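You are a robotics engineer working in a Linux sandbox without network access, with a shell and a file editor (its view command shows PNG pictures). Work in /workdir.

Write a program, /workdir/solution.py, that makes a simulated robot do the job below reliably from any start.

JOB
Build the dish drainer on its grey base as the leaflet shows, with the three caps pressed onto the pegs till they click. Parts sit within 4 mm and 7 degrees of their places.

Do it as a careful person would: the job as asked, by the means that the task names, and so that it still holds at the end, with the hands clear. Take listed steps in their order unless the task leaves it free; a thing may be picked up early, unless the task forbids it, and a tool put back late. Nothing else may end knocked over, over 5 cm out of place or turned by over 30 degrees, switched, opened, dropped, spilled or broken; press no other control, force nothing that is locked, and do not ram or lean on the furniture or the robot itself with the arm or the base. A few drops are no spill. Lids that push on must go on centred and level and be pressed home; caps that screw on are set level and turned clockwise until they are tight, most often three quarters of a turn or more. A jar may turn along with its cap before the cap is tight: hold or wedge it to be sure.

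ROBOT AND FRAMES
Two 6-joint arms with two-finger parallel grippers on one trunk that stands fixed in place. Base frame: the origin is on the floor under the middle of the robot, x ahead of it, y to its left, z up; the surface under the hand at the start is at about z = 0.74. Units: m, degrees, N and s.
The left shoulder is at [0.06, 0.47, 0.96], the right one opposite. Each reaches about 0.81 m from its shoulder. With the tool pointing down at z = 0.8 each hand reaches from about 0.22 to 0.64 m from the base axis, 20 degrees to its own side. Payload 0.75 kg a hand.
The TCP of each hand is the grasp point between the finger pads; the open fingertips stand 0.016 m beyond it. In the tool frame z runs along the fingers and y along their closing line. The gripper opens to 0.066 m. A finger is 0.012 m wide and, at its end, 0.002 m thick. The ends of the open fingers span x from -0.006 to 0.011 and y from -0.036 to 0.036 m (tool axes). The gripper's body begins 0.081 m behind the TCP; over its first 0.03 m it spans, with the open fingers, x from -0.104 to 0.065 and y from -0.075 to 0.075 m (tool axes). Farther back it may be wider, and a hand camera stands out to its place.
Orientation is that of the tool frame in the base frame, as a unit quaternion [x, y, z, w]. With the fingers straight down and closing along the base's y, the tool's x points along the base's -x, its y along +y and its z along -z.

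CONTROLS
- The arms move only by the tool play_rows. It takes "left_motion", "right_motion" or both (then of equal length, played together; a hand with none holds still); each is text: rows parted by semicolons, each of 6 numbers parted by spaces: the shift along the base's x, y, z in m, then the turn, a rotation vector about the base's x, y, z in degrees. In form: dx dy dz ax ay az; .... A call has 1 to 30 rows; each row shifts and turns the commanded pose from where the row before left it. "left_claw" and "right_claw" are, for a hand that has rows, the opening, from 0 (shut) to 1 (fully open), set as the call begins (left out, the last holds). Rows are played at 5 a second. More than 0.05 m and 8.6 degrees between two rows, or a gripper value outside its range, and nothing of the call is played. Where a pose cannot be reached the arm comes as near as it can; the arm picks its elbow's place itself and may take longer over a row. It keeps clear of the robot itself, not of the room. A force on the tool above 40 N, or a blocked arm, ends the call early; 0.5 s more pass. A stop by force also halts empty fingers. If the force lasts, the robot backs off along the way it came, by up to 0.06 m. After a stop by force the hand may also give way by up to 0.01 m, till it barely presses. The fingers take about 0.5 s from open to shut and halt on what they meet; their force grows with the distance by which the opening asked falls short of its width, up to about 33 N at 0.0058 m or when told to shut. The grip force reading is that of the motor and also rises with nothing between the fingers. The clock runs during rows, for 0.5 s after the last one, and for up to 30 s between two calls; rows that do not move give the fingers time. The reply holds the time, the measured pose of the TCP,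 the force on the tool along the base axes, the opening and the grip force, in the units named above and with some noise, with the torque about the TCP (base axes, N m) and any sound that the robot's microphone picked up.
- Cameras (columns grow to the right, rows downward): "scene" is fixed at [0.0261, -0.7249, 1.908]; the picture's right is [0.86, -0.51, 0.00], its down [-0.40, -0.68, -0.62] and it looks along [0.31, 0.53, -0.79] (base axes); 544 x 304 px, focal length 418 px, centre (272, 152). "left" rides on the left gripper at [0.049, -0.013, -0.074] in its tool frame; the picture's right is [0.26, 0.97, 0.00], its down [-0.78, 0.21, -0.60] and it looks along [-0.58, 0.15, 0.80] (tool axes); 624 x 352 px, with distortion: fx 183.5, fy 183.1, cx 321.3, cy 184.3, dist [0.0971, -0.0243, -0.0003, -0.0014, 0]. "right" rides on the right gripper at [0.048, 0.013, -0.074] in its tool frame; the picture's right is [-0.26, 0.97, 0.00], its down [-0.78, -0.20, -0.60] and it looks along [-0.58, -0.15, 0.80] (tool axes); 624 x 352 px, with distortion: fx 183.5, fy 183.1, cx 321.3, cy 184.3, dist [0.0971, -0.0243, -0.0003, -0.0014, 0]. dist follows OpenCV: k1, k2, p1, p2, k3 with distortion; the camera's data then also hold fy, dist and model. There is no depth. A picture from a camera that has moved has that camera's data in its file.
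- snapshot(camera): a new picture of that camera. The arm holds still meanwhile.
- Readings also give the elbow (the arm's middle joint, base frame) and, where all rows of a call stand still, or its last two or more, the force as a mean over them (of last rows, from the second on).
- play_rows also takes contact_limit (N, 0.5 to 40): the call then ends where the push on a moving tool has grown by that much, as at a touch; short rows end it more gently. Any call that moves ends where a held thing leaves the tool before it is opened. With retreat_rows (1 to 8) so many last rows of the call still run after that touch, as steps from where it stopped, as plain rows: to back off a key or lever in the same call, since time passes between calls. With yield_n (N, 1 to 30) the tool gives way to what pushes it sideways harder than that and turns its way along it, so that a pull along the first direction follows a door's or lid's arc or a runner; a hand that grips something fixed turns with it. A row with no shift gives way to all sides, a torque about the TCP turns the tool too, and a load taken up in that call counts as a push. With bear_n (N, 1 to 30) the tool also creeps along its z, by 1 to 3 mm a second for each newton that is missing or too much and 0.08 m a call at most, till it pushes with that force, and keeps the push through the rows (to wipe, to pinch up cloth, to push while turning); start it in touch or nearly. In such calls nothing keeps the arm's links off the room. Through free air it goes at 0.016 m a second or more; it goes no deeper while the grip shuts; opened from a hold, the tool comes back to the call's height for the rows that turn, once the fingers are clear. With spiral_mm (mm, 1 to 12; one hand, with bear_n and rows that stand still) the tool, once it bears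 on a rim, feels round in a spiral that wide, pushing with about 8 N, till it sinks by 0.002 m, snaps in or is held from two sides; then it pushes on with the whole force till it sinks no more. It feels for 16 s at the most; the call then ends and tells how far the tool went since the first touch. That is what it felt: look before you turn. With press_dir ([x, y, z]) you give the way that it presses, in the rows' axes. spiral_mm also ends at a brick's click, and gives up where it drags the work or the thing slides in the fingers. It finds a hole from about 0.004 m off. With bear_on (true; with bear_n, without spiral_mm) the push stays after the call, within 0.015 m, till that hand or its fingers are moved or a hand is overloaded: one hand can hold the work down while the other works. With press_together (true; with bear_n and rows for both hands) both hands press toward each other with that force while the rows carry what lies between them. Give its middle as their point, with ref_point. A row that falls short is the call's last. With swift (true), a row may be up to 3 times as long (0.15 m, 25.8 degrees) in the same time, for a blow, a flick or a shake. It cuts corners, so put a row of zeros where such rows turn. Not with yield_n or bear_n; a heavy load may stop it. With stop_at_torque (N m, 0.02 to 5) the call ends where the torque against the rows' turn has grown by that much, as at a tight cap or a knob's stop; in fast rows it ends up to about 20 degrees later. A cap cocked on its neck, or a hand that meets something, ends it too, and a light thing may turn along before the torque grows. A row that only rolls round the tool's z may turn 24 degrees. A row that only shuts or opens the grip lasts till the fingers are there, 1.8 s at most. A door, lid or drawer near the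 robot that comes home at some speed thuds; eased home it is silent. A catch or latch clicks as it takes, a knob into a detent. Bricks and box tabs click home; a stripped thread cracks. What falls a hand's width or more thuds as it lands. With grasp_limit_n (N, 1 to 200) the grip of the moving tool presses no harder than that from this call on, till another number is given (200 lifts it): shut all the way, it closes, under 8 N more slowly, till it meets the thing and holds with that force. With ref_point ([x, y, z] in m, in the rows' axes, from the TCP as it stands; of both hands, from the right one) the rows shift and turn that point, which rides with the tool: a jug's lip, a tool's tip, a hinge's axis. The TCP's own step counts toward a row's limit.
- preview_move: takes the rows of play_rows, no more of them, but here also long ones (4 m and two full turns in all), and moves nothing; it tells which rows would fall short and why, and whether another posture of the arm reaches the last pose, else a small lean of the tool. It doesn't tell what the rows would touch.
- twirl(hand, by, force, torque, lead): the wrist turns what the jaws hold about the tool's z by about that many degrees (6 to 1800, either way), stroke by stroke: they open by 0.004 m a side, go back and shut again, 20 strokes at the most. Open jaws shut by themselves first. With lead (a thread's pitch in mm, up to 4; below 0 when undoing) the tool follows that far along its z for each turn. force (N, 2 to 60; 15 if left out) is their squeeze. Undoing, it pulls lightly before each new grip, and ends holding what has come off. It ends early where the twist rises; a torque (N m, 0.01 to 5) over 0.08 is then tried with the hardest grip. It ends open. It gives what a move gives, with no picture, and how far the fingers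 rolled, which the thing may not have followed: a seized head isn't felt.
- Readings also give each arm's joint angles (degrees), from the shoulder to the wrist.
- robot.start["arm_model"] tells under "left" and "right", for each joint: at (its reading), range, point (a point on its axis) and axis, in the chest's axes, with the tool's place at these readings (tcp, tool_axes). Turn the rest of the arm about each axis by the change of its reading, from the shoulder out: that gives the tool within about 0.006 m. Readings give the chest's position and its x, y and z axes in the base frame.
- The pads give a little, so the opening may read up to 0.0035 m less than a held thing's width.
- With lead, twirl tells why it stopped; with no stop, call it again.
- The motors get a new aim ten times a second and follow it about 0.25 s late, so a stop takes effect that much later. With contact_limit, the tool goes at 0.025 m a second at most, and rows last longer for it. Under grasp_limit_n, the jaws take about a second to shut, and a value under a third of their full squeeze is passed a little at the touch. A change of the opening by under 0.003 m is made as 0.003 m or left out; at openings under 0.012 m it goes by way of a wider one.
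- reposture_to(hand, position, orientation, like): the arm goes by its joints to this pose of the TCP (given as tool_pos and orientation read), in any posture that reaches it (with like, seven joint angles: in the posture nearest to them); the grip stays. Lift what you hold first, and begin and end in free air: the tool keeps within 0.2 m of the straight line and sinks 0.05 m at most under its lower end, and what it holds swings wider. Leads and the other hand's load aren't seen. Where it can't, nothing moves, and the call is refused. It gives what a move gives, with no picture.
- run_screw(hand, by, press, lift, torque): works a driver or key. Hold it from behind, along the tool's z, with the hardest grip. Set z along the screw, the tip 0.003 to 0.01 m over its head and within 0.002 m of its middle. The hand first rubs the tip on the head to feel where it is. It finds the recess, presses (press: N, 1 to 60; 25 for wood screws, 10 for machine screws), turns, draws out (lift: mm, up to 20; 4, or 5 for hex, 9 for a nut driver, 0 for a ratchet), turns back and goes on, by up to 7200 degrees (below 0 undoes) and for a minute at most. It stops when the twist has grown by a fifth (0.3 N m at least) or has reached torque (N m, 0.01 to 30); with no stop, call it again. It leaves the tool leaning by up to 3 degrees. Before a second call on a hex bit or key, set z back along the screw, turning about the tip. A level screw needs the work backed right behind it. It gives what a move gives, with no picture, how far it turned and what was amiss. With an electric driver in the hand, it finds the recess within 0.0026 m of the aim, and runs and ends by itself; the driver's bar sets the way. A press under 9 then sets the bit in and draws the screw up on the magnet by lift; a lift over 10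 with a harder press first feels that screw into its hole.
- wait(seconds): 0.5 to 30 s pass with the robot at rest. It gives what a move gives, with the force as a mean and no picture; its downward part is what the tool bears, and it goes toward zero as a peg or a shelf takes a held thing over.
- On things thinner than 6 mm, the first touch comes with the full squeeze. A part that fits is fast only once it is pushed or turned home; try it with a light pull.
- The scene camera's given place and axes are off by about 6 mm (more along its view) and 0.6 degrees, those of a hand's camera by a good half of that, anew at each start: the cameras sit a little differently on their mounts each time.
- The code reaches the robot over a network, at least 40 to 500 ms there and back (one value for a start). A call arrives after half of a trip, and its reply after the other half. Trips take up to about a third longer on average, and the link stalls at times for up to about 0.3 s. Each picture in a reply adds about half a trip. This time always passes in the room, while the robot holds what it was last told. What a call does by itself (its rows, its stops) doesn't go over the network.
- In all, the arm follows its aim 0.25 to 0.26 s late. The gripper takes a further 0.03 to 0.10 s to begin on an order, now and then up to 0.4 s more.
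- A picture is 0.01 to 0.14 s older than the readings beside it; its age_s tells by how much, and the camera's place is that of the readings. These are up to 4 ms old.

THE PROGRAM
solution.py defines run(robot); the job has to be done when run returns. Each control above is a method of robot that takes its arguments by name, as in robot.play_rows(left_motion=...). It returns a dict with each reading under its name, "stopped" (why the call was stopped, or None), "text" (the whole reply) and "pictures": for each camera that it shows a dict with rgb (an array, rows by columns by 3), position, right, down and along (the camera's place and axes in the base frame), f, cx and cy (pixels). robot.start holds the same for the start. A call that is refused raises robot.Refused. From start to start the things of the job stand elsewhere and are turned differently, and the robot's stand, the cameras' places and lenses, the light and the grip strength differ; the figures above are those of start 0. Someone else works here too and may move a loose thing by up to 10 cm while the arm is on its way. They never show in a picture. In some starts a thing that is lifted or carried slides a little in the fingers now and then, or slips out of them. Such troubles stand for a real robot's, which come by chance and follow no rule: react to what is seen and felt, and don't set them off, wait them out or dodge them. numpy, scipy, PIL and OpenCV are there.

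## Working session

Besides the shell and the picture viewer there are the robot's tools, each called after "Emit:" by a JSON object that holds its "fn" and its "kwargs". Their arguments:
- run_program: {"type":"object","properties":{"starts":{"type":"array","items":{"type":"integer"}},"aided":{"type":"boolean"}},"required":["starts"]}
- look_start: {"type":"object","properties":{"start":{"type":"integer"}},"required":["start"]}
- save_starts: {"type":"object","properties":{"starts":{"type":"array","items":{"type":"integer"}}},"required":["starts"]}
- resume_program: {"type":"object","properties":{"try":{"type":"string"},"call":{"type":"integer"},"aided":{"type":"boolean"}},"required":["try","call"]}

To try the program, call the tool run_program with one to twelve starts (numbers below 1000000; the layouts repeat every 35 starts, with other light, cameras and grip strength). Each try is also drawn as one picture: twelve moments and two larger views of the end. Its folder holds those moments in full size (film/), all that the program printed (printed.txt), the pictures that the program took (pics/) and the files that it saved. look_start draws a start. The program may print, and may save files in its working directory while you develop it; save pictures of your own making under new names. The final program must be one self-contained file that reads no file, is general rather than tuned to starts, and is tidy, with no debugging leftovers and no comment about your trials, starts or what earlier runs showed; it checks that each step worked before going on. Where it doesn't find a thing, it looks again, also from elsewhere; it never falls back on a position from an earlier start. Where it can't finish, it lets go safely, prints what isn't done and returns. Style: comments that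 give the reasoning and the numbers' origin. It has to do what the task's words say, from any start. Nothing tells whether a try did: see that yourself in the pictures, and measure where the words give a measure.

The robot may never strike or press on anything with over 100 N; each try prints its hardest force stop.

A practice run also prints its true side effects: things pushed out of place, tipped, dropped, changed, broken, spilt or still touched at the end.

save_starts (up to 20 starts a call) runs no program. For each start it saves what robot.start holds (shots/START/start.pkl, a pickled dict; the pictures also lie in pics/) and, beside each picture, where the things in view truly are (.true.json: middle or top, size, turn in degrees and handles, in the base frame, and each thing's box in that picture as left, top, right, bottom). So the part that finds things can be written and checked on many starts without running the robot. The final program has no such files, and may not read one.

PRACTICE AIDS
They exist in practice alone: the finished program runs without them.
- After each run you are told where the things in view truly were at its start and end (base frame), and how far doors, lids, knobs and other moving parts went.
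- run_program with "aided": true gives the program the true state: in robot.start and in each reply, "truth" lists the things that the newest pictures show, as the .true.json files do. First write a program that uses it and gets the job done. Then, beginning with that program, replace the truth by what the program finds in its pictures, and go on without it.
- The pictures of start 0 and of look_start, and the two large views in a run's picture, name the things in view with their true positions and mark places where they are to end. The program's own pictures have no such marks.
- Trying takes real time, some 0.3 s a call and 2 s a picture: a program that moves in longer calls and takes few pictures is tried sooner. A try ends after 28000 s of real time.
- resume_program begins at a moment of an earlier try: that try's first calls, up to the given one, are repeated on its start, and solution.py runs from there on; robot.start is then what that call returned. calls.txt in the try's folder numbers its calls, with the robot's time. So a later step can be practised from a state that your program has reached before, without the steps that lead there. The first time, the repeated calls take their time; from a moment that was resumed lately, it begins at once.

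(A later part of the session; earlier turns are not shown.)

```bash
cd /workdir; cat src/m_job.py
```

```text
# ----------------------------------------------------------------------------
# The job
# ----------------------------------------------------------------------------
class Trouble(Exception):
    """A step did not work; the job goes on from what is known now."""


class Failed(Trouble):
    """A step did not work, and the hold may be to blame."""


class GiveUp(Exception):
    """There is nothing left to try."""


def absent(shown, fitting, pixels, coloured):
    """Whether a thing's edges and its colour together say that it is not there."""
    return (shown > 6 and fitting < 0.35 and coloured < 0.7 or shown > 20 and fitting < 0.2
            or pixels > 150 and coloured < 0.35 and (shown < 6 or fitting < 0.6))


def surely_absent(shown, fitting, pixels, coloured):
    """The same, but proof against glare and against a thing of which only a sliver shows."""
    return shown > 25 and fitting < 0.2 or pixels > 1500 and coloured < 0.3 and fitting < 0.6


def between_fingers(arm, body):
    """The pads give by up to 3.5 mm."""
    return -0.0055 < arm.gap - KINDS[body.kind].width < 0.004


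class Job:
    def __init__(self, robot):
        self.scene = Scene()
        self.arms = self.scene.hands = {name: Arm(self.scene, name, robot) for name in HANDS}
        self.load = dict.fromkeys(self.arms.values())
        self.sweeps, self.tray_set = 0, False

    # ---- getting about ----
    def travel(self, arm, T, margin=0.022):
        for other in self.arms.values():
            if other is not arm:
                self.park(other)
        self.fly(arm, T, margin)

    def fly(self, arm, T, margin=0.022):
        """Up, across at the lowest height that clears everything, and down."""
        A, body = arm.tool_at(arm.q), self.load[arm]
        obstacles = self.scene.obstacles(body)
        hull = None if body is None else load_hull(body.shape, body.T)
        gap = arm.claw * FULL_GAP if body is None else arm.gap
        # Tall things that are lost are most likely still standing near by.
        lowest = max(min(A[2, 3], T[2, 3]), 0.9 if self.scene.missing() else 0)
        for z in np.arange(lowest, max(lowest + 0.001, 1.09), 0.015):
            top = [arm.pull_in(shift(0, 0, max(z - P[2, 3], 0)) @ P) for P in (A, T)]
            path = arm.across(*top)
            if obstacles.clearance(top[:1] + path, gap, hull) > margin:
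                break
        if z > A[2, 3] + 0.002:
            arm.climb(A, z)
        arm.through(path)
        if z > T[2, 3] + 0.002:
            arm.climb(T, T[2, 3], z)

    def park(self, arm):
        T = pose(pointing(), SHOULDER[arm.name] * (1, 1.1, 1) + (0.2, 0, 0.07))
        if arm.miss(T) > 0.05:
            self.fly(arm, T, 0.04)

    def view(self, arm, target, yaw, distance=0.36):
        """Takes a picture with the target 8 degrees ahead of the fingers' line, the middle of what they leave free."""
        target = np.array([target[0], target[1], TABLE_Z])
        outward = unit((target - SHOULDER[arm.name]) * (1, 1, 0))
        for lean in sorted(range(-24, 41, 4), key=lambda lean: abs(lean - 1)):
            R = rot(np.cross(outward, UP) * lean * DEG) @ pointing(yaw)
            T = pose(R, target - R @ (arm.camera.T[:3, 3] + distance * unit(np.array([-0.15, 0, 1]))))
            if np.isfinite(strain(arm, T)):
                break
        else:
            T = arm.pull_in(pose(rot(np.cross(outward, UP) * 25 * DEG) @ pointing(yaw), target - 0.12 * outward + 0.27 * UP))
        body = self.load[arm]
        hull = None if body is None else load_hull(body.shape, body.T)
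        obstacles = self.scene.obstacles(body)
        for _ in range(8):
            if obstacles.clearance([T], arm.gap, hull) > 0.03:
                break
            T = arm.pull_in(shift(0, 0, 0.015) @ T)
        self.travel(arm, T, 0.03)
        return arm.look()

    # ---- seeing ----
    def sweep(self):
        """Sideways views each cover a strip across the table, forward ones a strip along it.
        Each further sweep looks from other places."""
        scene, pictures = self.scene, []
        middle = scene.tray.T[:2, 3] if scene.tray.T[0, 3] else np.array([0.47, 0.05])
        off = 0.06 * np.sqrt(self.sweeps) * heading(2.4 * self.sweeps + 0.8)[:2]
        self.sweeps += 1
        for arm, side in zip(self.arms.values(), (1, -1)):
            if self.load[arm] is None and any(self.load.values()):
                continue
            for ahead, aside, yaw in ((0, 0, -80), (0, 0.05, -25), (-0.15, 0.14, -10), (0, 0.29, -80), (0, 0.52, -70), (0.03, 0.38, 0)):
                pictures.append(self.view(arm, middle + off + (ahead, side * aside), side * yaw))
                if len(pictures) == 1 and scene.tray not in scene.bodies:
                    score, T = find(scene, pictures, "tray", AREA, allowed=BETWEEN_ARMS, count=1)[0]
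                    middle = T[:2, 3] if score > 0.6 else middle
        return pictures

    def survey(self):
        """Finds the parts and the arms' errors together."""
        scene, pictures = self.scene, []
        for arm in self.arms.values():
            self.park(arm)
        fresh = scene.save()
        for _ in range(3):
            pictures = pictures[-12:] + self.sweep()
            scene.restore(fresh)
            for arm in self.arms.values():
                share = scene.fit_mount(arm, [picture for picture in pictures if picture.hand is arm])
                log("mount %.2f" % share)  #dev
            for picture in pictures:
                scene.pose_hands(picture)
                scene.prepare(picture)
            before = scene.save()
            align(scene, pictures, Plane((0.15, -0.7), (0.8, 0.8), 0.007))
            scene.find_parts(pictures)
            scene.refit(pictures, before, scene.prior)
            if not scene.missing():
                scene.bound_table(pictures)
                for cap in scene.parts["cap"]:
                    if cap.quality < SURE:
                        scene.lose(cap)
                return
        raise GiveUp("not found: " + ", ".join(body.kind for body in scene.missing()))

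    def take_in(self, picture, body=None):
        """Fits what is near, but for things that are not where they were. Returns what shows of each."""
        scene = self.scene
        scene.pose_hands(picture)
        eye = picture.hand.camera.place()
        near = [one for one in scene.bodies if np.linalg.norm(one.place() - eye) < eye[2] - TABLE_Z + 0.17 + 0.7 * one.shape.high.max()]
        saved = scene.save()
        fits = scene.fit([picture], near, scan=True)
        for carrier in (scene.tray, scene.holder):
            # One that was pushed takes all along that is in it.
            group = [one for one in near if carrier in one.chain()]
            shown, fitting = np.array([(0, 0)] + [fits[one] for one in group]).T
            if shown.sum() > 30 and shown @ fitting < 0.55 * shown.sum():
                usual = scene.save()
                scene.restore(saved)
                scene.loosen(carrier, level(8, 3))
                loose, wide = scene.save(), scene.fit([picture], near, scan=True)
                log("   CARRIER", carrier.kind, "%.0f of %.0f -> %.0f" % (shown @ fitting, shown.sum(), sum(np.prod(wide[one]) for one in group)), (untwist(inv(usual[0][carrier][0]) @ carrier.T) * U).round(1))  #dev
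                if sum(np.prod(wide[one]) for one in group) > max(shown @ fitting + 0.25 * shown.sum(), 0.6 * shown.sum()):
                    saved, fits = loose, wide
                else:
                    scene.restore(usual)
        colours = scene.support(picture)
        odd = [one for one in near if absent(*fits[one], *colours[one])]
        note_view(self, picture.hand, picture, saved, fits, colours, odd, [body] if body else [])  #dev
        if odd:
            scene.restore(saved)
            fits.update(scene.fit([picture], [one for one in near if one not in odd], scan=True))
        for one in near:
            one.doubts = one.doubts + 1 if one in odd else one.doubts * (colours[one][0] < 150)
        return {one: (*fits.get(one, (0, 0)), *colours[one]) for one in scene.bodies}

    def see(self, arm, body, *needed):
        """Takes a picture. The body is also tried farther from where it was: it may have slid in the fingers.
        It and the other needed things have to be there. Returns the picture."""
        scene, picture = self.scene, arm.look()
        seen, held = self.take_in(picture, body), body is self.load[arm]
        for measure in (6, 18) if held else (1,):
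            saved, before = scene.save(), body.world()
            if held:
                self.slacken(body, measure)
            else:
                scene.loosen(body, level(8, 5) if abs(before[2, 3] - TABLE_Z) < 0.002 else sigma(3, 3, 4, 4, 4, 3))
            wide = scene.fit([picture], [body], scan=True)[body]
            if np.prod(wide) > 1.05 * np.prod(seen[body][:2]) + 3:
                log("   WIDE", np.round(wide, 2), (untwist(inv(saved[0][body][0]) @ body.T) * U).round(1))  #dev
                # So large a shift may be larger still, along a bar, or the fit may have taken the neighbour.
                moved = not held and np.linalg.norm(body.place() - before[:3, 3]) > 0.007
                seen[body] = (99, 0, 999, 0) if moved else (*wide, *scene.support(picture)[body])
            else:
                scene.restore(saved)
            if not absent(*seen[body]):
                break
        for one in (*needed, body):
            if (absent if one is body else surely_absent)(*seen[one]):
                if one is not self.load[arm]:
                    scene.lose(one)
                raise Trouble("the %s is not where it was" % one.kind)
        body.doubts = 0
        return picture

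    def search(self):
        """Looks for what is missing: from close by where it was or seems to be, else over the whole table."""
        scene, visited, sweeps = self.scene, [], self.sweeps
        for body in scene.bodies:
            if body.doubts > 2 and body in scene.bodies and body not in self.load.values():
                scene.lose(body)
        while lost := [body for body in scene.missing() if body.parent is None]:
            places = [body.place() for body in lost if all(np.linalg.norm((body.place() - place)[:2]) > 0.04 for place in visited)]
            close = bool(places) and len(visited) < 3 * (1 + self.sweeps - sweeps)
            if not close and self.sweeps > sweeps + 2:
                raise GiveUp("not found: " + ", ".join(body.kind for body in lost))
            log("SEARCH", "close" if close else "wide", *[(body.kind, body.place().round(3)) for body in lost])  #dev
            visited += places[:close]
            pictures = self.look_round(places[0]) if close else self.sweep()
            for picture in pictures:
                self.take_in(picture)
            checkpoint(self, "search")  #dev
            for body in scene.find_parts(pictures, LIKELY if close else SURE):
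                scene.settle(body)
                log("  found", body.kind, body.place().round(3), scene.spot_of(body) is not None, "up %.2f" % body.world()[2, 2])  #dev

    def look_round(self, place, distance=0.29):
        """Four views from different sides, by the nearer hand or by the one that is at work."""
        arm = min(self.arms.values(), key=lambda arm: np.linalg.norm(place - SHOULDER[arm.name]) - (self.load[arm] is not None))
        azimuth = np.arctan2(*(place - SHOULDER[arm.name])[1::-1])
        return [self.view(arm, place + 0.05 * heading(azimuth + (aside * DEG)), azimuth / DEG + yaw, distance)
                for aside, yaw in ((180, 0), (-90, 55), (0, 0), (90, -55))]

    # ---- handling ----
    def opening(self, arm, body, hold):
        """As wide as the neighbours allow, up to 12 mm a side."""
        obstacles, width = self.scene.obstacles(body), KINDS[body.kind].width
        poses = [backed_off(arm, hold, way) for way in (0, 0.012, 0.025, 0.05)]
        gaps = np.minimum(width + np.array([0.024, 0.018, 0.013, 0.008]), FULL_GAP)
        return max(gaps, key=lambda gap: min(obstacles.clearance(poses, gap), (gap - width) / 2))

    def approach(self, arm, body, G):
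        for way in (0.06, 0.022, 0.0):
            arm.hold = body.world() @ G
            if np.isinf(strain(arm, arm.hold, lenient=True)):
                raise Trouble("the %s is out of reach" % body.kind)
            T = backed_off(arm, body.world() @ G, way)
            if way > 0.05:
                self.travel(arm, T)
            else:
                arm.settle(T, 1.5 * MM)
            self.see(arm, body, *body.chain()[1:])
        if arm.miss(body.world() @ G) > 1.0 * MM:
            arm.settle(body.world() @ G, 1.0 * MM)

    def pick(self, arm, body, G):
        scene = self.scene
        log("PICK", arm.name, body.kind, body.place().round(3), describe(arm, body.world() @ G))  #dev
        arm.claw = self.opening(arm, body, body.world() @ G) / FULL_GAP
        self.approach(arm, body, G)
        claw = arm.claw
        arm.grip(0)
        log("  shut", arm.gap, (untwist(inv(arm.tool.T) @ body.world() @ G) * U).round(1))  #dev
        if not between_fingers(arm, body):
            arm.grip(claw * FULL_GAP)
            scene.lose(body)
            raise Failed("the %s is not between the fingers" % body.kind)
        # The pads centre the part and square it up, but for a hoop's roll about its sleeve.
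        T = twist(untwist(inv(arm.tool.T) @ body.world() @ G) * (1, 0, 1, body.kind == "hoop", 1, 0)) @ inv(G)
        if body.shape.boxes:
            turn = rot(np.cross(T[:3, 1], (0, np.sign(T[1, 1]), 0)))
            T = pose(turn @ T[:3, :3], T[:3, 3] * (1, 0, 1))
        scene.vacate(body)
        scene.put(body, T, sigma(0.7, 0.3, 0.7, 1.0 if body.kind in ("hoop", "cap") else 0.4, 1.5, 0.4), arm.tool, inv(T))
        self.load[arm] = body
        self.disturb(arm)
        A = arm.tool.T
        arm.through([shift(0, 0, up) @ A for up in np.linspace(0.004, 0.028, 7)])
        self.see_held(arm)

    def see_held(self, arm, *needed):
        if not between_fingers(arm, self.load[arm]):
            raise Trouble("the %s has slipped out" % self.load[arm].kind)
        return self.see(arm, self.load[arm], *needed)

    def disturb(self, arm):
        """Whatever stands near the fingers may have been nudged."""
        for body in self.scene.bodies:
            if body.parent is None and distance_to(body.shape, body.T, arm.tool.place()) < 0.04:
                self.scene.loosen(body, sigma(0.4, 0.4, 0, 0, 0, 0.15))

    def slacken(self, body, measure=1.0):
        """A held part may have turned or slid between the pads."""
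        roll = 1.0 if body.kind in ("hoop", "cap") else 0.2
        self.scene.loosen(body, sigma(0.5, 0.15, 0.5, roll, 1.5, 0.2) * measure, axes=inv(body.T))

    def show(self, arm, body, picture, hover):
        """Steel mirrors wood, and pine is lost before pine: holds the part before a plain ground near by."""
        scene, feet = self.scene, KINDS[body.kind].feet
        if scene.doubt(body, feet) < 0.5 * MM:
            return False
        obstacles, hull = scene.obstacles(body), load_hull(body.shape, body.T)
        ways = np.array([(*(radius * heading(angle))[:2], up) for radius, up in ((0.022, 0), (0.04, 0.01), (0.07, 0.03), (0.12, 0.09))
                         for angle in np.arange(10) * 36 * DEG])
        options = [(scene.doubt(body, feet, scene.foresee(picture, body, T)) + np.linalg.norm(way) / 700, T)
                   for way in ways for T in [shift(*way) @ hover]
                   if np.isfinite(strain(arm, T)) and obstacles.clearance([T], arm.gap, hull) > 0.008]
        shown = False
        for expected, T in sorted(options, key=lambda option: option[0])[:2]:
            if scene.doubt(body, feet) > max(0.5 * MM, 1.2 * expected):
                self.fly(arm, T, 0.008)
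                self.see_held(arm)
                log("  show", (T - hover)[:3, 3].round(3), "%.2f %.2f" % (expected / MM, scene.doubt(body, feet) / MM))  #dev
                shown = True
        return shown

    def place(self, arm, body, spot):
        scene, kind = self.scene, spot.kind
        turn, dither = self.best_turn(arm, body, spot), np.eye(4)
        needed = [one for one in [spot.parent] + [seat.body for seat in spot.supports] if one is not None]

        def aim(height):
            return arm.pull_in(shift(0, 0, height) @ spot.goal() @ dither @ turn @ inv(body.T), 0.012)

        def error():
            """The part's origin from its goal, in the base frame."""
            return body.place() - spot.goal()[:3, 3]

        def wide_of_aim():
            """How far the worse foot is from over its place."""
            return np.linalg.norm((apply(body.world(), kind.feet) - apply(spot.goal() @ dither @ turn, kind.feet))[:, :2], axis=1).max()

        log("PLACE", arm.name, body.kind, spot.goal()[:3, 3].round(3), describe(arm, aim(0)))  #dev
        arm.hold = aim(0)
        self.travel(arm, arm.pull_in(aim(spot.entry + 0.03)))
        for attempt in range(9):
            self.slacken(body, 0.5 if attempt == 0 else 1.0)
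            picture = self.see_held(arm, *needed)
            for _ in range(2):
                if spot.entry and self.show(arm, body, picture, aim(spot.entry + 0.02)):
                    self.fly(arm, aim(spot.entry + 0.022), 0.008)
                arm.line(aim(spot.entry + 0.013))
                doubt = scene.doubt(body, kind.feet)
                self.see_held(arm, *needed)
                if scene.doubt(body, kind.feet) <= doubt:
                    break
            if not spot.entry:
                break
            # After three misses the aim itself may be off, so the tries wander outward on a sunflower's spiral.
            dither = shift(*0.7 * MM * np.sqrt(max(attempt - 2, 0)) * heading(2.4 * attempt))
            for again in range(4):
                if again:
                    arm.line(aim(spot.entry + 0.012))
                for height in (0.007, 0.003):
                    arm.line(aim(spot.entry + height))
                if wide_of_aim() < (0.9 + 0.25 * again) * MM:
                    break
            e0 = error(), wide_of_aim() / MM, again  #dev
            inside = False
            for depth in (0.004, 0.010):
                arm.line(aim(max(spot.entry - depth, -0.001)), 0.002, learn=False)
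                log("  plunge", (e0[0] / MM).round(1), "%.1f %d" % e0[1:], (error() / MM).round(1), "F", arm.force, "sd", relative_spread(scene, arm, body, spot), arm.heard)  #dev
                inside = error()[2] < spot.entry - 0.55 * depth
                if not inside or body.kind == "cap":
                    break
            dither = np.eye(4)
            if inside and self.push_home(arm, body, spot, aim, error):
                break
            for one in needed:
                scene.loosen(one, sigma(0.7, 0.7, 0, 0, 0, 0.1))
            A = arm.tool.T
            arm.line(shift(0, 0, spot.entry + 0.008 - error()[2]) @ A, 0.004, learn=False)
            arm.line(aim(spot.entry + 0.025))
        else:
            raise Failed("the %s does not go in" % body.kind)
        if not spot.entry:
            self.lower(arm, aim, error)
        self.release(arm, body, spot)

    def lower(self, arm, aim, error):
        for over in (0.001, 0.003, 0.005):
            arm.line(aim(-over), 0.003, learn=False)
            log("  down", (error() / MM).round(1), "F", arm.force)  #dev
            if error()[2] < 0.8 * MM:
                break

    def push_home(self, arm, body, spot, aim, error):
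        """The hand also goes down where the part stands on the rim and slides in the fingers, so this is looked at."""
        if body.kind == "cap":
            return self.press(arm, aim, error)
        for rocking in ((), (2, -2), (4, -4)) if "rail" in body.kind else ((),):
            # A rail's notches are 0.8 mm wider than the bearers, which have more play than that in their pockets.
            # Where a notch stands on one, moving the rail to and fro draws that bearer under it.
            for way in rocking:
                arm.line(shift(*way * MM * spot.goal()[:3, 0]) @ aim(error()[2] - 0.005), 0.001, learn=False)
                log("  rock", way, (error() / MM).round(1), "F", arm.force)  #dev
                if error()[2] < 1.5 * MM:
                    break
            self.lower(arm, aim, error)
            self.slacken(body)
            self.see_held(arm)
            height = apply(body.world(), spot.kind.feet)[:, 2].max() - spot.goal()[2, 3]
            log("  home", (error() / MM).round(1), "%.1f" % (height / MM))  #dev
            if not 3.5 * MM < height < 9 * MM:
                break
        return height < (3.5 if "rail" in body.kind else 5) * MM

    def best_turn(self, arm, body, spot):
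        """The part may lie otherwise in the fingers than was planned."""
        cost, turn = Site([arm], spot.kind, spot.goal(), self.scene.obstacles(body), True, inv(body.T)[None], LENIENT).best_hold()
        if np.isinf(cost):
            raise Trouble("no room to set the %s as it is held" % body.kind)
        return turn

    def press(self, arm, aim, error):
        """A push bends the soft arm outward unless each joint is given its share of it beforehand."""
        off = np.zeros(3)
        for force in range(4, 37, 3):
            off[:2] -= 0.4 * error()[:2]
            T = shift(*off) @ aim(error()[2] - 1.5 * MM)
            arm.follow([arm.angles_for(T, arm.q)], 1, False, np.array([0, 0, -force, 0, 0, 0]))
            log("  press", force, (error() / MM).round(1), "F", arm.force, arm.heard)  #dev
            if "snap" in arm.heard:
                break
        clicked = "snap" in arm.heard
        arm.line(shift(0, 0, 0.001) @ arm.tool.T, learn=False)
        return clicked

    def release(self, arm, body, spot):
        scene = self.scene
        arm.line(arm.tool.T, learn=False)
        hold = arm.tool.T
        arm.grip(self.opening(arm, body, hold))
        self.load[arm] = None
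        goal = spot.goal()
        scene.put(body, goal if spot.parent is None else inv(spot.parent.world()) @ goal, sigma(1.2, 1.2, 1.5, 1, 1, 1), spot.parent)
        self.disturb(arm)
        arm.through([backed_off(arm, hold, way) for way in (0.006, 0.014, 0.025, 0.04)])
        self.see(arm, body)
        log("  END", (untwist(inv(spot.goal()) @ body.world()) * U).round(1))  #dev
        scene.settle(body)
        if spot.entry and spot.body is not body:
            raise Failed("the %s is not home" % body.kind)
        arm.hold = None

    def carry(self, body, legs):
        for arm, G, spot in legs:
            self.pick(arm, body, G)
            self.place(arm, body, spot)

    def tow(self, way):
        scene, tray = self.scene, self.scene.tray
        _, arm, G = best_tow(scene, way)
        if arm is None:
            return
        log("TOW", arm.name, way.round(3), describe(arm, tray.T @ G))  #dev
        arm.claw = 0.018 / FULL_GAP
        self.approach(arm, tray, G)
        arm.grip(0)
        if not 0.001 < arm.gap < 0.006:
            raise Failed("the tray's rim is not between the fingers")
        A = arm.tool.T
        try:
            for _ in range(2):
                arm.line(shift(*way) @ A, 0.008, learn=False)
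        finally:
            scene.put(tray, shift(*(arm.tool.T - A)[:2, 3]) @ tray.T, level(3, 3), axes=flat(*G[:2, 3], 0))
        hold = arm.tool.T
        arm.grip(0.018)
        arm.hold = None
        arm.through([backed_off(arm, hold, up) for up in (0.01, 0.025, 0.05, 0.08)])
        self.see(arm, tray)
        for picture in self.look_round(tray.place(), 0.22):
            self.take_in(picture)
        log("  tray at", tray.T[:2, 3].round(3), yaw_of(tray.T) / DEG)  #dev

    # ---- the steps ----
    def set_tray(self):
        scene = self.scene
        way, turn = plan_tray(scene)
        if turn:
            scene.turn_round(scene.tray)
        for body in to_put_aside(scene, way):
            _, leg = best_aside(scene, body, way)
            if leg is None:
                raise GiveUp("no room to put the %s aside" % body.kind)
            self.carry(body, [leg])
        if way.any():
            self.tow(way)
        self.tray_set = True

    def build(self):
        while to_do := self.scene.unfilled():
            checkpoint(self, to_do[0])  #dev
            cost, body, legs = next_route(self.scene, to_do[0])
            log("route %s %.1f" % (to_do[0], cost))  #dev
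            if not legs:
                raise GiveUp("no way to the seat of a " + to_do[0])
            self.carry(body, legs)
            self.search()

    def inspect(self):
        """Each part has to show in its seat, in views from both sides."""
        scene = self.scene
        seated = [seat.body for seats in scene.seats.values() for seat in seats]
        views = [self.take_in(self.view(arm, scene.tray.place(), yaw, 0.33))
                 for arm, yaws in zip(self.arms.values(), ((-20, -80), (20, 80))) for yaw in yaws]
        for body in seated:
            pixels, coloured = np.array([view[body][2:] for view in views]).T
            if pixels.sum() > 60 and pixels @ coloured < 0.5 * pixels.sum():
                scene.lose(body)
        if scene.missing():
            raise Trouble("not in its seat: " + ", ".join(body.kind for body in scene.missing()))

    def withdraw(self, arm):
        """Takes a hand that is down among the parts 4 cm back; an empty one opens first."""
        A, empty = arm.tool.T, self.load[arm] is None
        if A[2, 3] < 0.92:
            if empty and arm.claw == 0:
                arm.grip(arm.gap + 0.008)
            arm.through([backed_off(arm, A, way) if empty else arm.pull_in(shift(0, 0, way) @ A) for way in (0.006, 0.014, 0.025, 0.04)])

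    def recover(self):
        """Frees the hands, finds what is missing and puts down what is still held."""
        for arm, body in self.load.items():
            if body is not None and not between_fingers(arm, body):
                self.scene.lose(body)
                self.load[arm] = None
            self.withdraw(arm)
        self.search()
        for arm, body in self.load.items():
            if body is not None:
                spot = best_stop(self.scene, arm, body)
                if spot is None:
                    raise GiveUp("no place for the " + body.kind)
                self.place(arm, body, spot)

    def work(self):
        if self.scene.table is None:
            self.survey()
            checkpoint(self, "survey")  #dev
        self.search()
        if not self.tray_set:
            self.set_tray()
        self.build()
        self.inspect()

    def persist(self):
        """Goes on from each trouble with what is known then."""
        for troubles in range(30):
            try:
                if troubles:
                    self.recover()
                return self.work()
            except (Trouble, Stopped) as trouble:
                print("Trouble:", trouble)
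                log("TROUBLE", trouble)  #dev
                for arm in self.arms.values():
                    if arm.hold is not None and isinstance(trouble, (Failed, Stopped)):
                        arm.failed.append(arm.hold)
                    arm.hold = None
                checkpoint(self, "trouble")  #dev
        raise GiveUp("too many troubles")

    def let_go(self, arm):
        """Lowers what is still held onto whatever is under it, and opens the fingers."""
        body = self.load[arm]
        if body is not None and between_fingers(arm, body):
            obstacles, hull, T = self.scene.obstacles(body), load_hull(body.shape, body.T), arm.tool.T
            while obstacles.clearance([T], arm.gap, hull) > 0.005:
                T = shift(0, 0, -0.002) @ T
            with contextlib.suppress(Stopped):
                arm.line(T, 0.01, learn=False)
        self.load[arm] = None
        self.withdraw(arm)

    def run(self):
        try:
            self.persist()
            print("The drainer is built.")
        except GiveUp as reason:
            log("GIVEUP", reason)  #dev
            print("Giving up: %s. Not in place: %s." % (reason, ", ".join(self.scene.unfilled()) or "nothing that is known"))
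        for step in (self.let_go, self.park):
            for arm in self.arms.values():
                with contextlib.suppress(Stopped):
                    step(arm)

    def resume(self):  #dev
        if getattr(self, "mark", "") in ("trouble", "search"):  #dev
            try: self.recover()  #dev
            except (Trouble, Stopped) as trouble:  #dev
                log("TROUBLE", trouble); self.recover()  #dev
        self.run()  #dev
```

```bash
cd /workdir; cat src/k_moves.py src/g_arm.py
```

```text
# ----------------------------------------------------------------------------
# Choosing the next move
# ----------------------------------------------------------------------------
RELAY = 5.0     # the cost of putting a part down for the other hand or for another grasp
HOPELESS = 300.0


def filling(shape, T):
    """Points all through the box round a part, 15 mm apart at most."""
    axes = [np.linspace(a, b, 2 + int((b - a) / 0.015)) for a, b in zip(np.maximum(shape.low, (-1, -1, 0)), shape.high)]
    return apply(T, list(itertools.product(*axes)))


def distance_to(shape, T, points):
    """How far the points lie outside the box round a part."""
    local = apply(inv(T), points)
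    return np.linalg.norm(np.maximum(np.maximum(shape.low - local, local - shape.high), 0), axis=-1)


def free_spots(scene, body, keep_clear=()):
    """Places on the table with room for the fingers; for a bearer also the tray's floor between the pockets."""
    kind, (low, high) = KINDS[body.kind], scene.table
    long = kind.shape.high[0] > 0.05
    grid = Plane(low, high, 0.03 if long else 0.02).xy.reshape(-1, 2)
    taken = [(other.shape, other.world()) for other in scene.bodies + scene.scenery if other is not body and other.parent is None]
    spots = []
    for yaw in np.array((0, 30, 60, 90, 120, 150) if long else (0,)) * DEG:
        points = filling(kind.shape, flat(0, 0, yaw, TABLE_Z))
        points = points[points[:, 2] < TABLE_Z + MM] + np.c_[grid, np.zeros(len(grid))][:, None]
        margin = -0.03 if long else 0.012       # a bar's end may stand over the edge
        free = ((points[..., :2] > low + (margin, 0)) & (points[..., :2] < high)).all((1, 2)) & (grid[:, 0] > low[0] + 0.025)
        for shape, T in taken + list(keep_clear):
            free[free] = distance_to(shape, T, points[free]).min(1, initial=1) > 0.02
        spots += [Spot(kind, flat(x, y, yaw, TABLE_Z)) for x, y in grid[free]]
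    if body.kind == "bearer" and not keep_clear:
        spots += [Spot(kind, flat(x, 0, 90 * DEG, 0.006), scene.tray) for x in np.linspace(-0.07, 0.07, 8)]
    return spots


def stops(scene, body):
    """Where a part can be left for a while. A cap would stay on a peg for good, and a hoop stands only in holes."""
    holes = [] if body.kind in ("cap", "cup") else [spot for spot in scene.spots(body.kind) if spot.body is None]
    return holes + ([] if body.kind == "hoop" else free_spots(scene, body))


def toll(spot):
    """A hole is hard to hit, and a peg that stands on the table falls over easily."""
    return RELAY * (2 if spot.entry else 3 if spot.kind.name == "peg" else 1)


def site_of(scene, body, spot=None, obstacles=None, margin=USUAL):
    """Where the body is, or would be in the spot."""
    return Site(scene.hands.values(), KINDS[body.kind], body.world() if spot is None else spot.goal(), obstacles,
                spot is not None and spot.entry, margin=margin)


def rough_cost(start, end):
    return (start.cost.min(1) + end.cost.min(1) + start.kind.cost).min()


def best_route(scene, bodies, seat, margin):
    """The cheapest way of one of these parts into the seat, straight or by way of other spots.
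    Returns the cost, the part and the legs, each as arm, grasp and spot."""
    best, seats = (HOPELESS, None, []), scene.seats[seat.kind.name]
    ends = {body: [site_of(scene, body, spot, obstacles, margin) for spot in (None, seat)]
            for body in bodies for obstacles in [scene.obstacles(body)]}
    for relayed in (False, True):
        for body in sorted(bodies, key=lambda body: rough_cost(*ends[body])):
            # A part taken from another seat leaves that to be filled again.
            start, end = ends[body]
            extra, spots = 3 * RELAY * (scene.spot_of(body) in seats), []
            if relayed:
                if extra or best[0] < RELAY + start.best_hold()[0] + end.best_hold()[0]:
                    continue
                spots = [spot for spot in stops(scene, body) if spot is not seat]
            relays = [site_of(scene, body, spot, start.obstacles, margin) for spot in spots]
            cost, legs = best_legs(start, end, relays, [toll(spot) for spot in spots], best[0] - extra - 0.5 * relayed)
            if legs:
                best = (cost + extra, body, [(arm, G, seat if i is None else spots[i]) for arm, G, i in legs])
    return best


def next_route(scene, name):
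    """The hardest seat comes first, while the hand has most room and the others can serve as relays."""
    seats, parts = scene.seats[name], scene.parts[name]
    loose = [body for body in parts if scene.spot_of(body) not in seats]
    starts = [site_of(scene, body) for body in loose]

    def hardness(seat):
        end = site_of(scene, loose[0], seat)
        return min(min(rough_cost(start, end) for start in starts), 50) + end.cost.min()

    order = sorted(seats, key=hardness, reverse=True)
    for margin, (i, seat) in itertools.product((USUAL, LENIENT), enumerate(order)):
        if seat.body is None:
            easier = [other.body for other in order[i + 1:] if other.body is not None and name != "cap"]
            cost, body, legs = best_route(scene, loose + easier, seat, margin)
            if legs:
                return cost + 8 * RELAY * (margin == LENIENT), body, legs
    return HOPELESS, None, []


def build_cost(scene, starts, T):
    """Roughly what the whole job costs with the tray at T, if nothing is in the hands' way."""
    total = 0.0
    for name, seats in STEPS:
        kind = KINDS[name]
        ends = [Site(scene.hands.values(), kind, T @ seat, seated=True) for seat in seats]
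        direct = np.array([[rough_cost(start, end) for end in ends] for start in starts[name]])
        alone = [np.array([(site.cost.min(1) + kind.cost).min() for site in sites]) for sites in (starts[name], ends)]
        relayed = alone[0][:, None] + alone[1] + RELAY * (3.5 if name in HOLDER_SLOTS else 1.8)
        cost = np.minimum(np.minimum(direct, relayed), HOPELESS)
        total += cost[linear_sum_assignment(cost)].sum()
    return total


def swept(scene, way):
    """The tray's poses along a straight way."""
    return [(scene.tray.shape, shift(*way * s) @ scene.tray.T) for s in np.linspace(0, 1, 2 + int(np.linalg.norm(way) / 0.02))[1:]]


def in_the_way(scene, way):
    """The things that the tray would come within 12 mm of, unless it is that near them already and stays so."""
    things = []
    for body in scene.bodies:
        if body.parent is None and body is not scene.tray and np.linalg.norm(body.place() - scene.tray.place()) < 0.5:
            points = filling(body.shape, body.T)
            now = distance_to(scene.tray.shape, scene.tray.T, points).min()
            if min(distance_to(shape, T, points).min() for shape, T in swept(scene, way)) < min(now - 0.001, 0.012):
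                things.append(body)
    return things


def obstacles_later(scene, body, way):
    """The things on the table, and the drainer as it will stand when this body's turn comes."""
    T, before = shift(*way) @ scene.tray.T, list(scene.seats)[:list(scene.seats).index(body.kind)]
    return Obstacles([(scene.tray.shape, T)] + [(SHAPES[name], T @ seat.T) for name in before for seat in scene.seats[name]]
                     + [(one.shape, one.world()) for one in scene.bodies + scene.scenery
                        if one not in (body, scene.tray) and one.kind not in before])


def to_put_aside(scene, way):
    """What is in the tray's way, and what the drainer would hem in."""
    things = in_the_way(scene, way)
    for body in scene.parts["cap"] + scene.parts["cup"]:
        if body not in things and body.parent is None and np.linalg.norm(body.place() - scene.tray.place() - way) < 0.3:
            now, later = (site_of(scene, body, None, obstacles).best_hold()[0]
                          for obstacles in (scene.obstacles(body), obstacles_later(scene, body, way)))
            if later > now + RELAY:
                things.append(body)
    return things


def best_aside(scene, body, way):
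    """The cost and the leg that takes the body out of the tray's way, to where it can be taken up again."""
    kind, later = KINDS[body.kind], obstacles_later(scene, body, way)
    start = site_of(scene, body, None, scene.obstacles(body))
    ends = [Site(start.arms, kind, shift(*way) @ scene.tray.T @ seat.T, later, True) for seat in scene.seats[body.kind]]
    spots, both = free_spots(scene, body, swept(scene, way)), Obstacles(start.obstacles.bodies + later.bodies)
    relays = [site_of(scene, body, spot, both) for spot in spots]
    cost, legs = best_legs(start, min(ends, key=lambda end: end.cost.min()), relays, [RELAY] * len(spots), HOPELESS, 2) if spots else (0, [])
    return (cost, (*legs[0][:2], spots[legs[0][2]])) if legs else (HOPELESS, None)


def best_tow(scene, way):
    """The tray follows straight if its rim is pulled where the way from its middle crosses it, but for
    the corners and the pockets. Returns cost, arm and grasp."""
    tray, half = scene.tray, scene.tray.shape.high[:2] - 0.0015
    ahead = way[:2] @ tray.T[:2, :2]
    point = ahead / np.abs(ahead / half).max()
    on_end = abs(point[0]) / half[0] > abs(point[1]) / half[1]
    point[int(on_end)] = np.clip(point[int(on_end)], -0.08, 0.08)
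    grasps = np.array([pose(pointing(90 * on_end + yaw, tilt), (*point, 0.027)) for yaw in (0, 180) for tilt in (0, 10, 20, 30, 38)])
    obstacles, best = scene.obstacles(tray), (HOPELESS, None, None)
    for arm in scene.hands.values():
        for G, cost in zip(grasps, sum(strain(arm, T @ grasps) for T in (tray.T, shift(*way) @ tray.T)) / 2):
            poses = [shift(*way * s) @ tray.T @ G for s in (0, 0.33, 0.67, 1)]
            if cost < best[0] and obstacles.clearance(poses + [backed_off(arm, poses[i], 0.05) for i in (0, 3)], 0.02) > 0.004:
                best = (cost, arm, G)
    return best


def rehearse(scene, way, turn, limit):
    """Goes through the whole job in thought and returns its cost."""
    with scene.imagined():
        total = 0.0
        if turn:
            scene.turn_round(scene.tray)
        for body in to_put_aside(scene, way):
            cost, leg = best_aside(scene, body, way)
            if leg is None:
                return np.inf
            total += cost / 2
            scene.imagine(body, leg[2])
        if way.any():
            total += best_tow(scene, way)[0]
            scene.tray.T = shift(*way) @ scene.tray.T
        while total < limit and (to_do := scene.unfilled()):
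            cost, body, legs = next_route(scene, to_do[0])
            log("  think", to_do[0], "%.0f" % cost, *[leg[0].name[0] for leg in legs])  #dev
            if not legs:
                return total + HOPELESS * len(to_do)
            total += cost
            scene.imagine(body, legs[-1][2])
        return total


def plan_tray(scene):
    """Both arms are short for this table. Returns how far the tray is best pulled, and whether the drainer
    is best built in it turned round: the tray's ends are alike, but the leaflet has the peg rail at the back."""
    tray = scene.tray
    starts = {name: [site_of(scene, body) for body in scene.parts[name]] for name in KINDS}
    front = filling(tray.shape, tray.T)[:, 0].min()
    room, options = front - scene.edge, []
    pulls = np.unique(np.r_[np.linspace(0, max(room, 0), 5), np.maximum(room + np.array([0.02, 0.038, 0.055]), 0)])
    for dx, dy in itertools.product(pulls, np.linspace(-0.1, 0.1, 9)):
        way = np.array([-dx, dy, 0])
        things = in_the_way(scene, way)
        for turn in (0, np.pi)[:1 if scene.riders(tray) else 2]:
            T = shift(*way) @ tray.T @ flat(0, 0, turn)
            # The tray may stand over the table's edge as far as nothing that is pushed home tips it. The stand begins at 0.17.
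            steady = all((T @ seat)[0, 3] > scene.edge + (0.015 if name == "cap" else -0.015) for name, seats in STEPS for seat in seats)
            if scene.holder not in things and (not way.any() or steady and T[0, 3] > scene.edge + 0.07 and front - dx > 0.18):
                effort = 4 * way.any() + 30 * np.linalg.norm(way) + 400 * max(dx - room, 0) + 80 * (T[0, 1] < -0.5)
                options.append((effort + 2 * RELAY * len(things) + build_cost(scene, starts, T), effort, way, turn))
    best = (np.inf, np.zeros(3), 0)
    for tried, (least, effort, way, turn) in enumerate(sorted(options, key=lambda option: option[0])):
        if least > best[0] - RELAY or tried > (5 if best[0] < HOPELESS else 15):
            break
        cost = effort + rehearse(scene, way, turn, best[0] - effort)
        log(" rehearsed %.0f %.0f" % (least, cost), way.round(3), turn)  #dev
        best = min(best, (cost, way, turn), key=lambda option: option[0])
    log("tray plan %.0f" % best[0], best[1].round(3), best[2], "room %.3f" % room)  #dev
    return best[1:]


def best_stop(scene, arm, body):
    """Where a part that is still held after some trouble goes best: into a seat, else somewhere to be taken anew."""
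    seats = [seat for seat in scene.seats[body.kind] if seat.body is None and seat in scene.spots(body.kind)]
    obstacles, best, options = scene.obstacles(body), (np.inf, None), []
    for spot, margin in itertools.product(seats + [spot for spot in stops(scene, body) if spot not in seats], (USUAL, LENIENT)):
        site = Site([arm], spot.kind, spot.goal(), obstacles, spot.entry, inv(body.T)[None], margin)
        site.cost += ((spot not in seats) * toll(spot) + 8 * RELAY * (margin == LENIENT)
                      + 5 * np.linalg.norm(spot.goal()[:3, 3] - body.place()))
        options.append((site, spot))
    for site, spot in sorted(options, key=lambda option: option[0].cost.min()):
        if site.cost.min() < best[0]:
            best = min(best, (site.best_hold()[0], spot), key=lambda option: option[0])
    return best[1]


# ----------------------------------------------------------------------------
# Driving an arm. Each joint is a spring with dry friction: its command has to
# lead it by the sag under its load, plus a band of play toward where it goes.
# ----------------------------------------------------------------------------
GIVE = np.array([0.2, 0.14, 0.15, 0.4, 0.4, 0.8]) * DEG     # turn of each joint per N m
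REACH = 0.586           # shoulder to wrist; the straight arm's 0.606 leaves no room to steer
FULL_GAP = 0.066
STILL = np.array([0.03, 0.04, 0.06, 0.1, 0.08, 0.15]) * DEG    # not worth a move: each is some 0.3 mm at the tool


class Stopped(Exception):
    """A move ended early."""


def weight_torques(hand, q):
    """What the links' weights (0.8, 0.7 and 0.8 kg explain the sag) do to the joints."""
    T, points, axes = forward(hand, q)
    masses = ((1, (points[1] + points[2]) / 2, 0.8), (2, (points[2] + points[4]) / 2, 0.7), (3, points[4] + 0.09 * T[:3, 2], 0.8))
    return np.array([sum(9.81 * m * axes[j] @ np.cross(UP, at - points[j]) for link, at, m in masses if link >= j)
                     for j in range(3)] + [0, 0, 0])


class Arm(Hand):
    def __init__(self, world, name, robot):
        super().__init__(world, name, robot.start)
        self.robot = robot
        self.read(robot.start)
        self.claw, self.wide, self.hold, self.failed = 1.0, np.zeros(6), None, []
        self.lose_command()

    def read(self, reply):
        name, mirror = self.name, -1 if self.name == "left" else 1
        angles = np.delete(reply[name + "_joint angles"], 2) * DEG * (mirror, 1, 1, mirror, 1, mirror)
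        self.q = refine(name, angles, pose(Rotation.from_quat(reply[name + "_orientation"]).as_matrix(), reply[name + "_tool_pos"]))
        self.gap, self.force = reply[name + "_finger_gap"], np.array(reply[name + "_contact_force"])
        self.tool.T = self.tool_at(self.q)
        self.heard = " ".join(line for line in reply.get("text", "").splitlines() if line.startswith("heard"))

    def sag_and_play(self, q):
        """The shoulder's friction grows with its load; the bands were measured in small steps to and fro."""
        load = weight_torques(self.name, q)
        return -GIVE * load, np.array([0.3, 0.11 * abs(load[1]) + 0.03, 0.58, 0.1, 0.1, 0.36]) * DEG + self.wide

    def lose_command(self):
        """At the start and after a stop the command is not known exactly."""
        self.bias, self.side = np.zeros(6), np.zeros(6)
        self.command = forward(self.name, self.q + self.sag_and_play(self.q)[0])[0]

    def lead(self):
        return refine(self.name, refine(self.name, self.q, self.command), self.command) - self.q

    def play(self, commands, still=0, **options):
        """Takes the command through these poses, in rows that stay under the limits of 0.05 m and 8.6 degrees."""
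        rows = []
        for T in commands:
            step = np.r_[T[:3, 3] - self.command[:3, 3], rotvec(T[:3, :3] @ self.command[:3, :3].T) / DEG]
            n = 1 + int(max(np.linalg.norm(step[:3]) / 0.049, np.linalg.norm(step[3:]) / 8.5))
            rows += [step / n] * n
            self.command = T
        rows += [np.zeros(6)] * still
        for i in range(0, len(rows), 30):
            text = ";".join(" ".join("%.6f" % v for v in row) for row in rows[i:i + 30])
            reply = self.robot.play_rows(**{self.name + "_motion": text, self.name + "_claw": self.claw}, **options)
            for arm in self.world.hands.values():
                arm.read(reply)
            if reply["stopped"] or "out of reach" in reply["text"]:
                self.lose_command()
                if "commanded pose is now the measured one" in reply["text"]:
                    self.command = forward(self.name, self.q)[0]
                raise Stopped(reply["stopped"] or "out of reach")
        return reply

    def follow(self, path, still=0, learn=True, push=np.zeros(6)):
        """Takes the joints through these readings. In free air, what is left of the lead is learnt as bias.
        'push' is a force and a torque that the tool is to exert at the end."""
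        before, last, side, commands = self.q, self.q.copy(), self.side.copy(), []
        for i, q in enumerate(path):
            moving = np.abs(q - last) > STILL
            side[moving], last[moving] = np.sign(q - last)[moving], q[moving]
            sag, play = self.sag_and_play(q)
            strain = GIVE * (push @ jacobian(self.name, q)) * (i + 1) / len(path)
            commands.append(forward(self.name, last + sag + self.bias + play * side + strain)[0])
        self.play(commands, still)
        self.side = side
        if learn:
            short = (last - self.q) * (last != before)
            far = np.abs(last - before).max() > 8 * DEG
            self.bias += short * (0.6 if far else np.array([0.4, 0.4, 0.35, 0.25, 0.25, 0.25]))
            self.wide += short * side * (0.03 if far else 0.08)

    def line(self, T, step=0.02, still=0, learn=True):
        """Straight to the true pose T."""
        A = self.tool_at(self.q)
        way, turn = T[:3, 3] - A[:3, 3], rotvec(T[:3, :3] @ A[:3, :3].T)
        n = 1 + int(max(np.linalg.norm(way) / step, np.linalg.norm(turn) / (6 * DEG)))
        self.through([pose(rot(turn * s) @ A[:3, :3], A[:3, 3] + way * s) for s in np.arange(1, n + 1) / n], still, learn)

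    def miss(self, T, lever=0.05):
        way = untwist(inv(T) @ self.tool_at(self.q))
        return np.linalg.norm(way[:3]) + lever * np.linalg.norm(way[3:])

    def settle(self, T, within=0.7 * MM, step=0.02):
        """The motors' aims come in steps of about 0.5 mm at the tool, so there is no coming nearer than that."""
        for _ in range(4):
            self.line(T, step)
            if self.miss(T) < within:
                break

    def pull_in(self, T, stretch=0.0):
        """T, drawn level toward the shoulder as far as it is out of reach."""
        w = wrist_of(self.name, self.nominal(T))
        over = np.hypot(*w[:2]) - np.sqrt(max((REACH + stretch) ** 2 - w[2] ** 2, 0.01))
        return shift(*-unit(w[:2]) * max(over, 0)) @ T

    def across(self, A, B, step=0.035):
        """Poses after A up to B. Lean and turn change apart, so that what is level at both ends stays level,
        and the turn goes the way round that the hand's joint allows."""
        ends = []
        for T in (A, B):
            R = T[:3, :3] @ pointing()
            turn = np.arctan2(R[1, 0] - R[0, 1], R[0, 0] + R[1, 1])
            azimuth = np.arctan2(*wrist_of(self.name, T)[1::-1])
            ends.append(np.r_[T[:3, 3], rotvec(rot(-turn * UP) @ R), azimuth + wrap(turn - azimuth)])
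        change = ends[1] - ends[0]
        n = 1 + int(max(np.linalg.norm(change[:3]) / step, np.linalg.norm(change[3:]) / (7 * DEG)))
        return [self.pull_in(pose(rot(v[6] * UP) @ rot(v[3:6]) @ pointing(), v[:3]))
                for v in np.linspace(*ends, n + 1)[1:]]

    def climb(self, T, z, start=None):
        """Straight up or down over T to the height z, in steps that begin and end short."""
        start = T[2, 3] if start is None else start
        s = np.linspace(0, 1, 3 + int(abs(z - start) / 0.03))[1:]
        self.through([self.pull_in(shift(0, 0, start - T[2, 3] + (z - start) * k) @ T) for k in s * s * (3 - 2 * s)])

    def through(self, poses, still=0, learn=True):
        self.follow(list(itertools.accumulate(poses, lambda q, P: self.angles_for(P, q), initial=self.q))[1:], still, learn)

    def grip(self, gap, rows=3):
        self.claw = float(np.clip(gap / FULL_GAP, 0, 1))
        self.play([], rows)

    def look(self):
        picture = self.world.take(self, self.robot.snapshot(camera=self.name)["pictures"][self.name])
        picture.n = self.robot.n  #dev
        return picture
```

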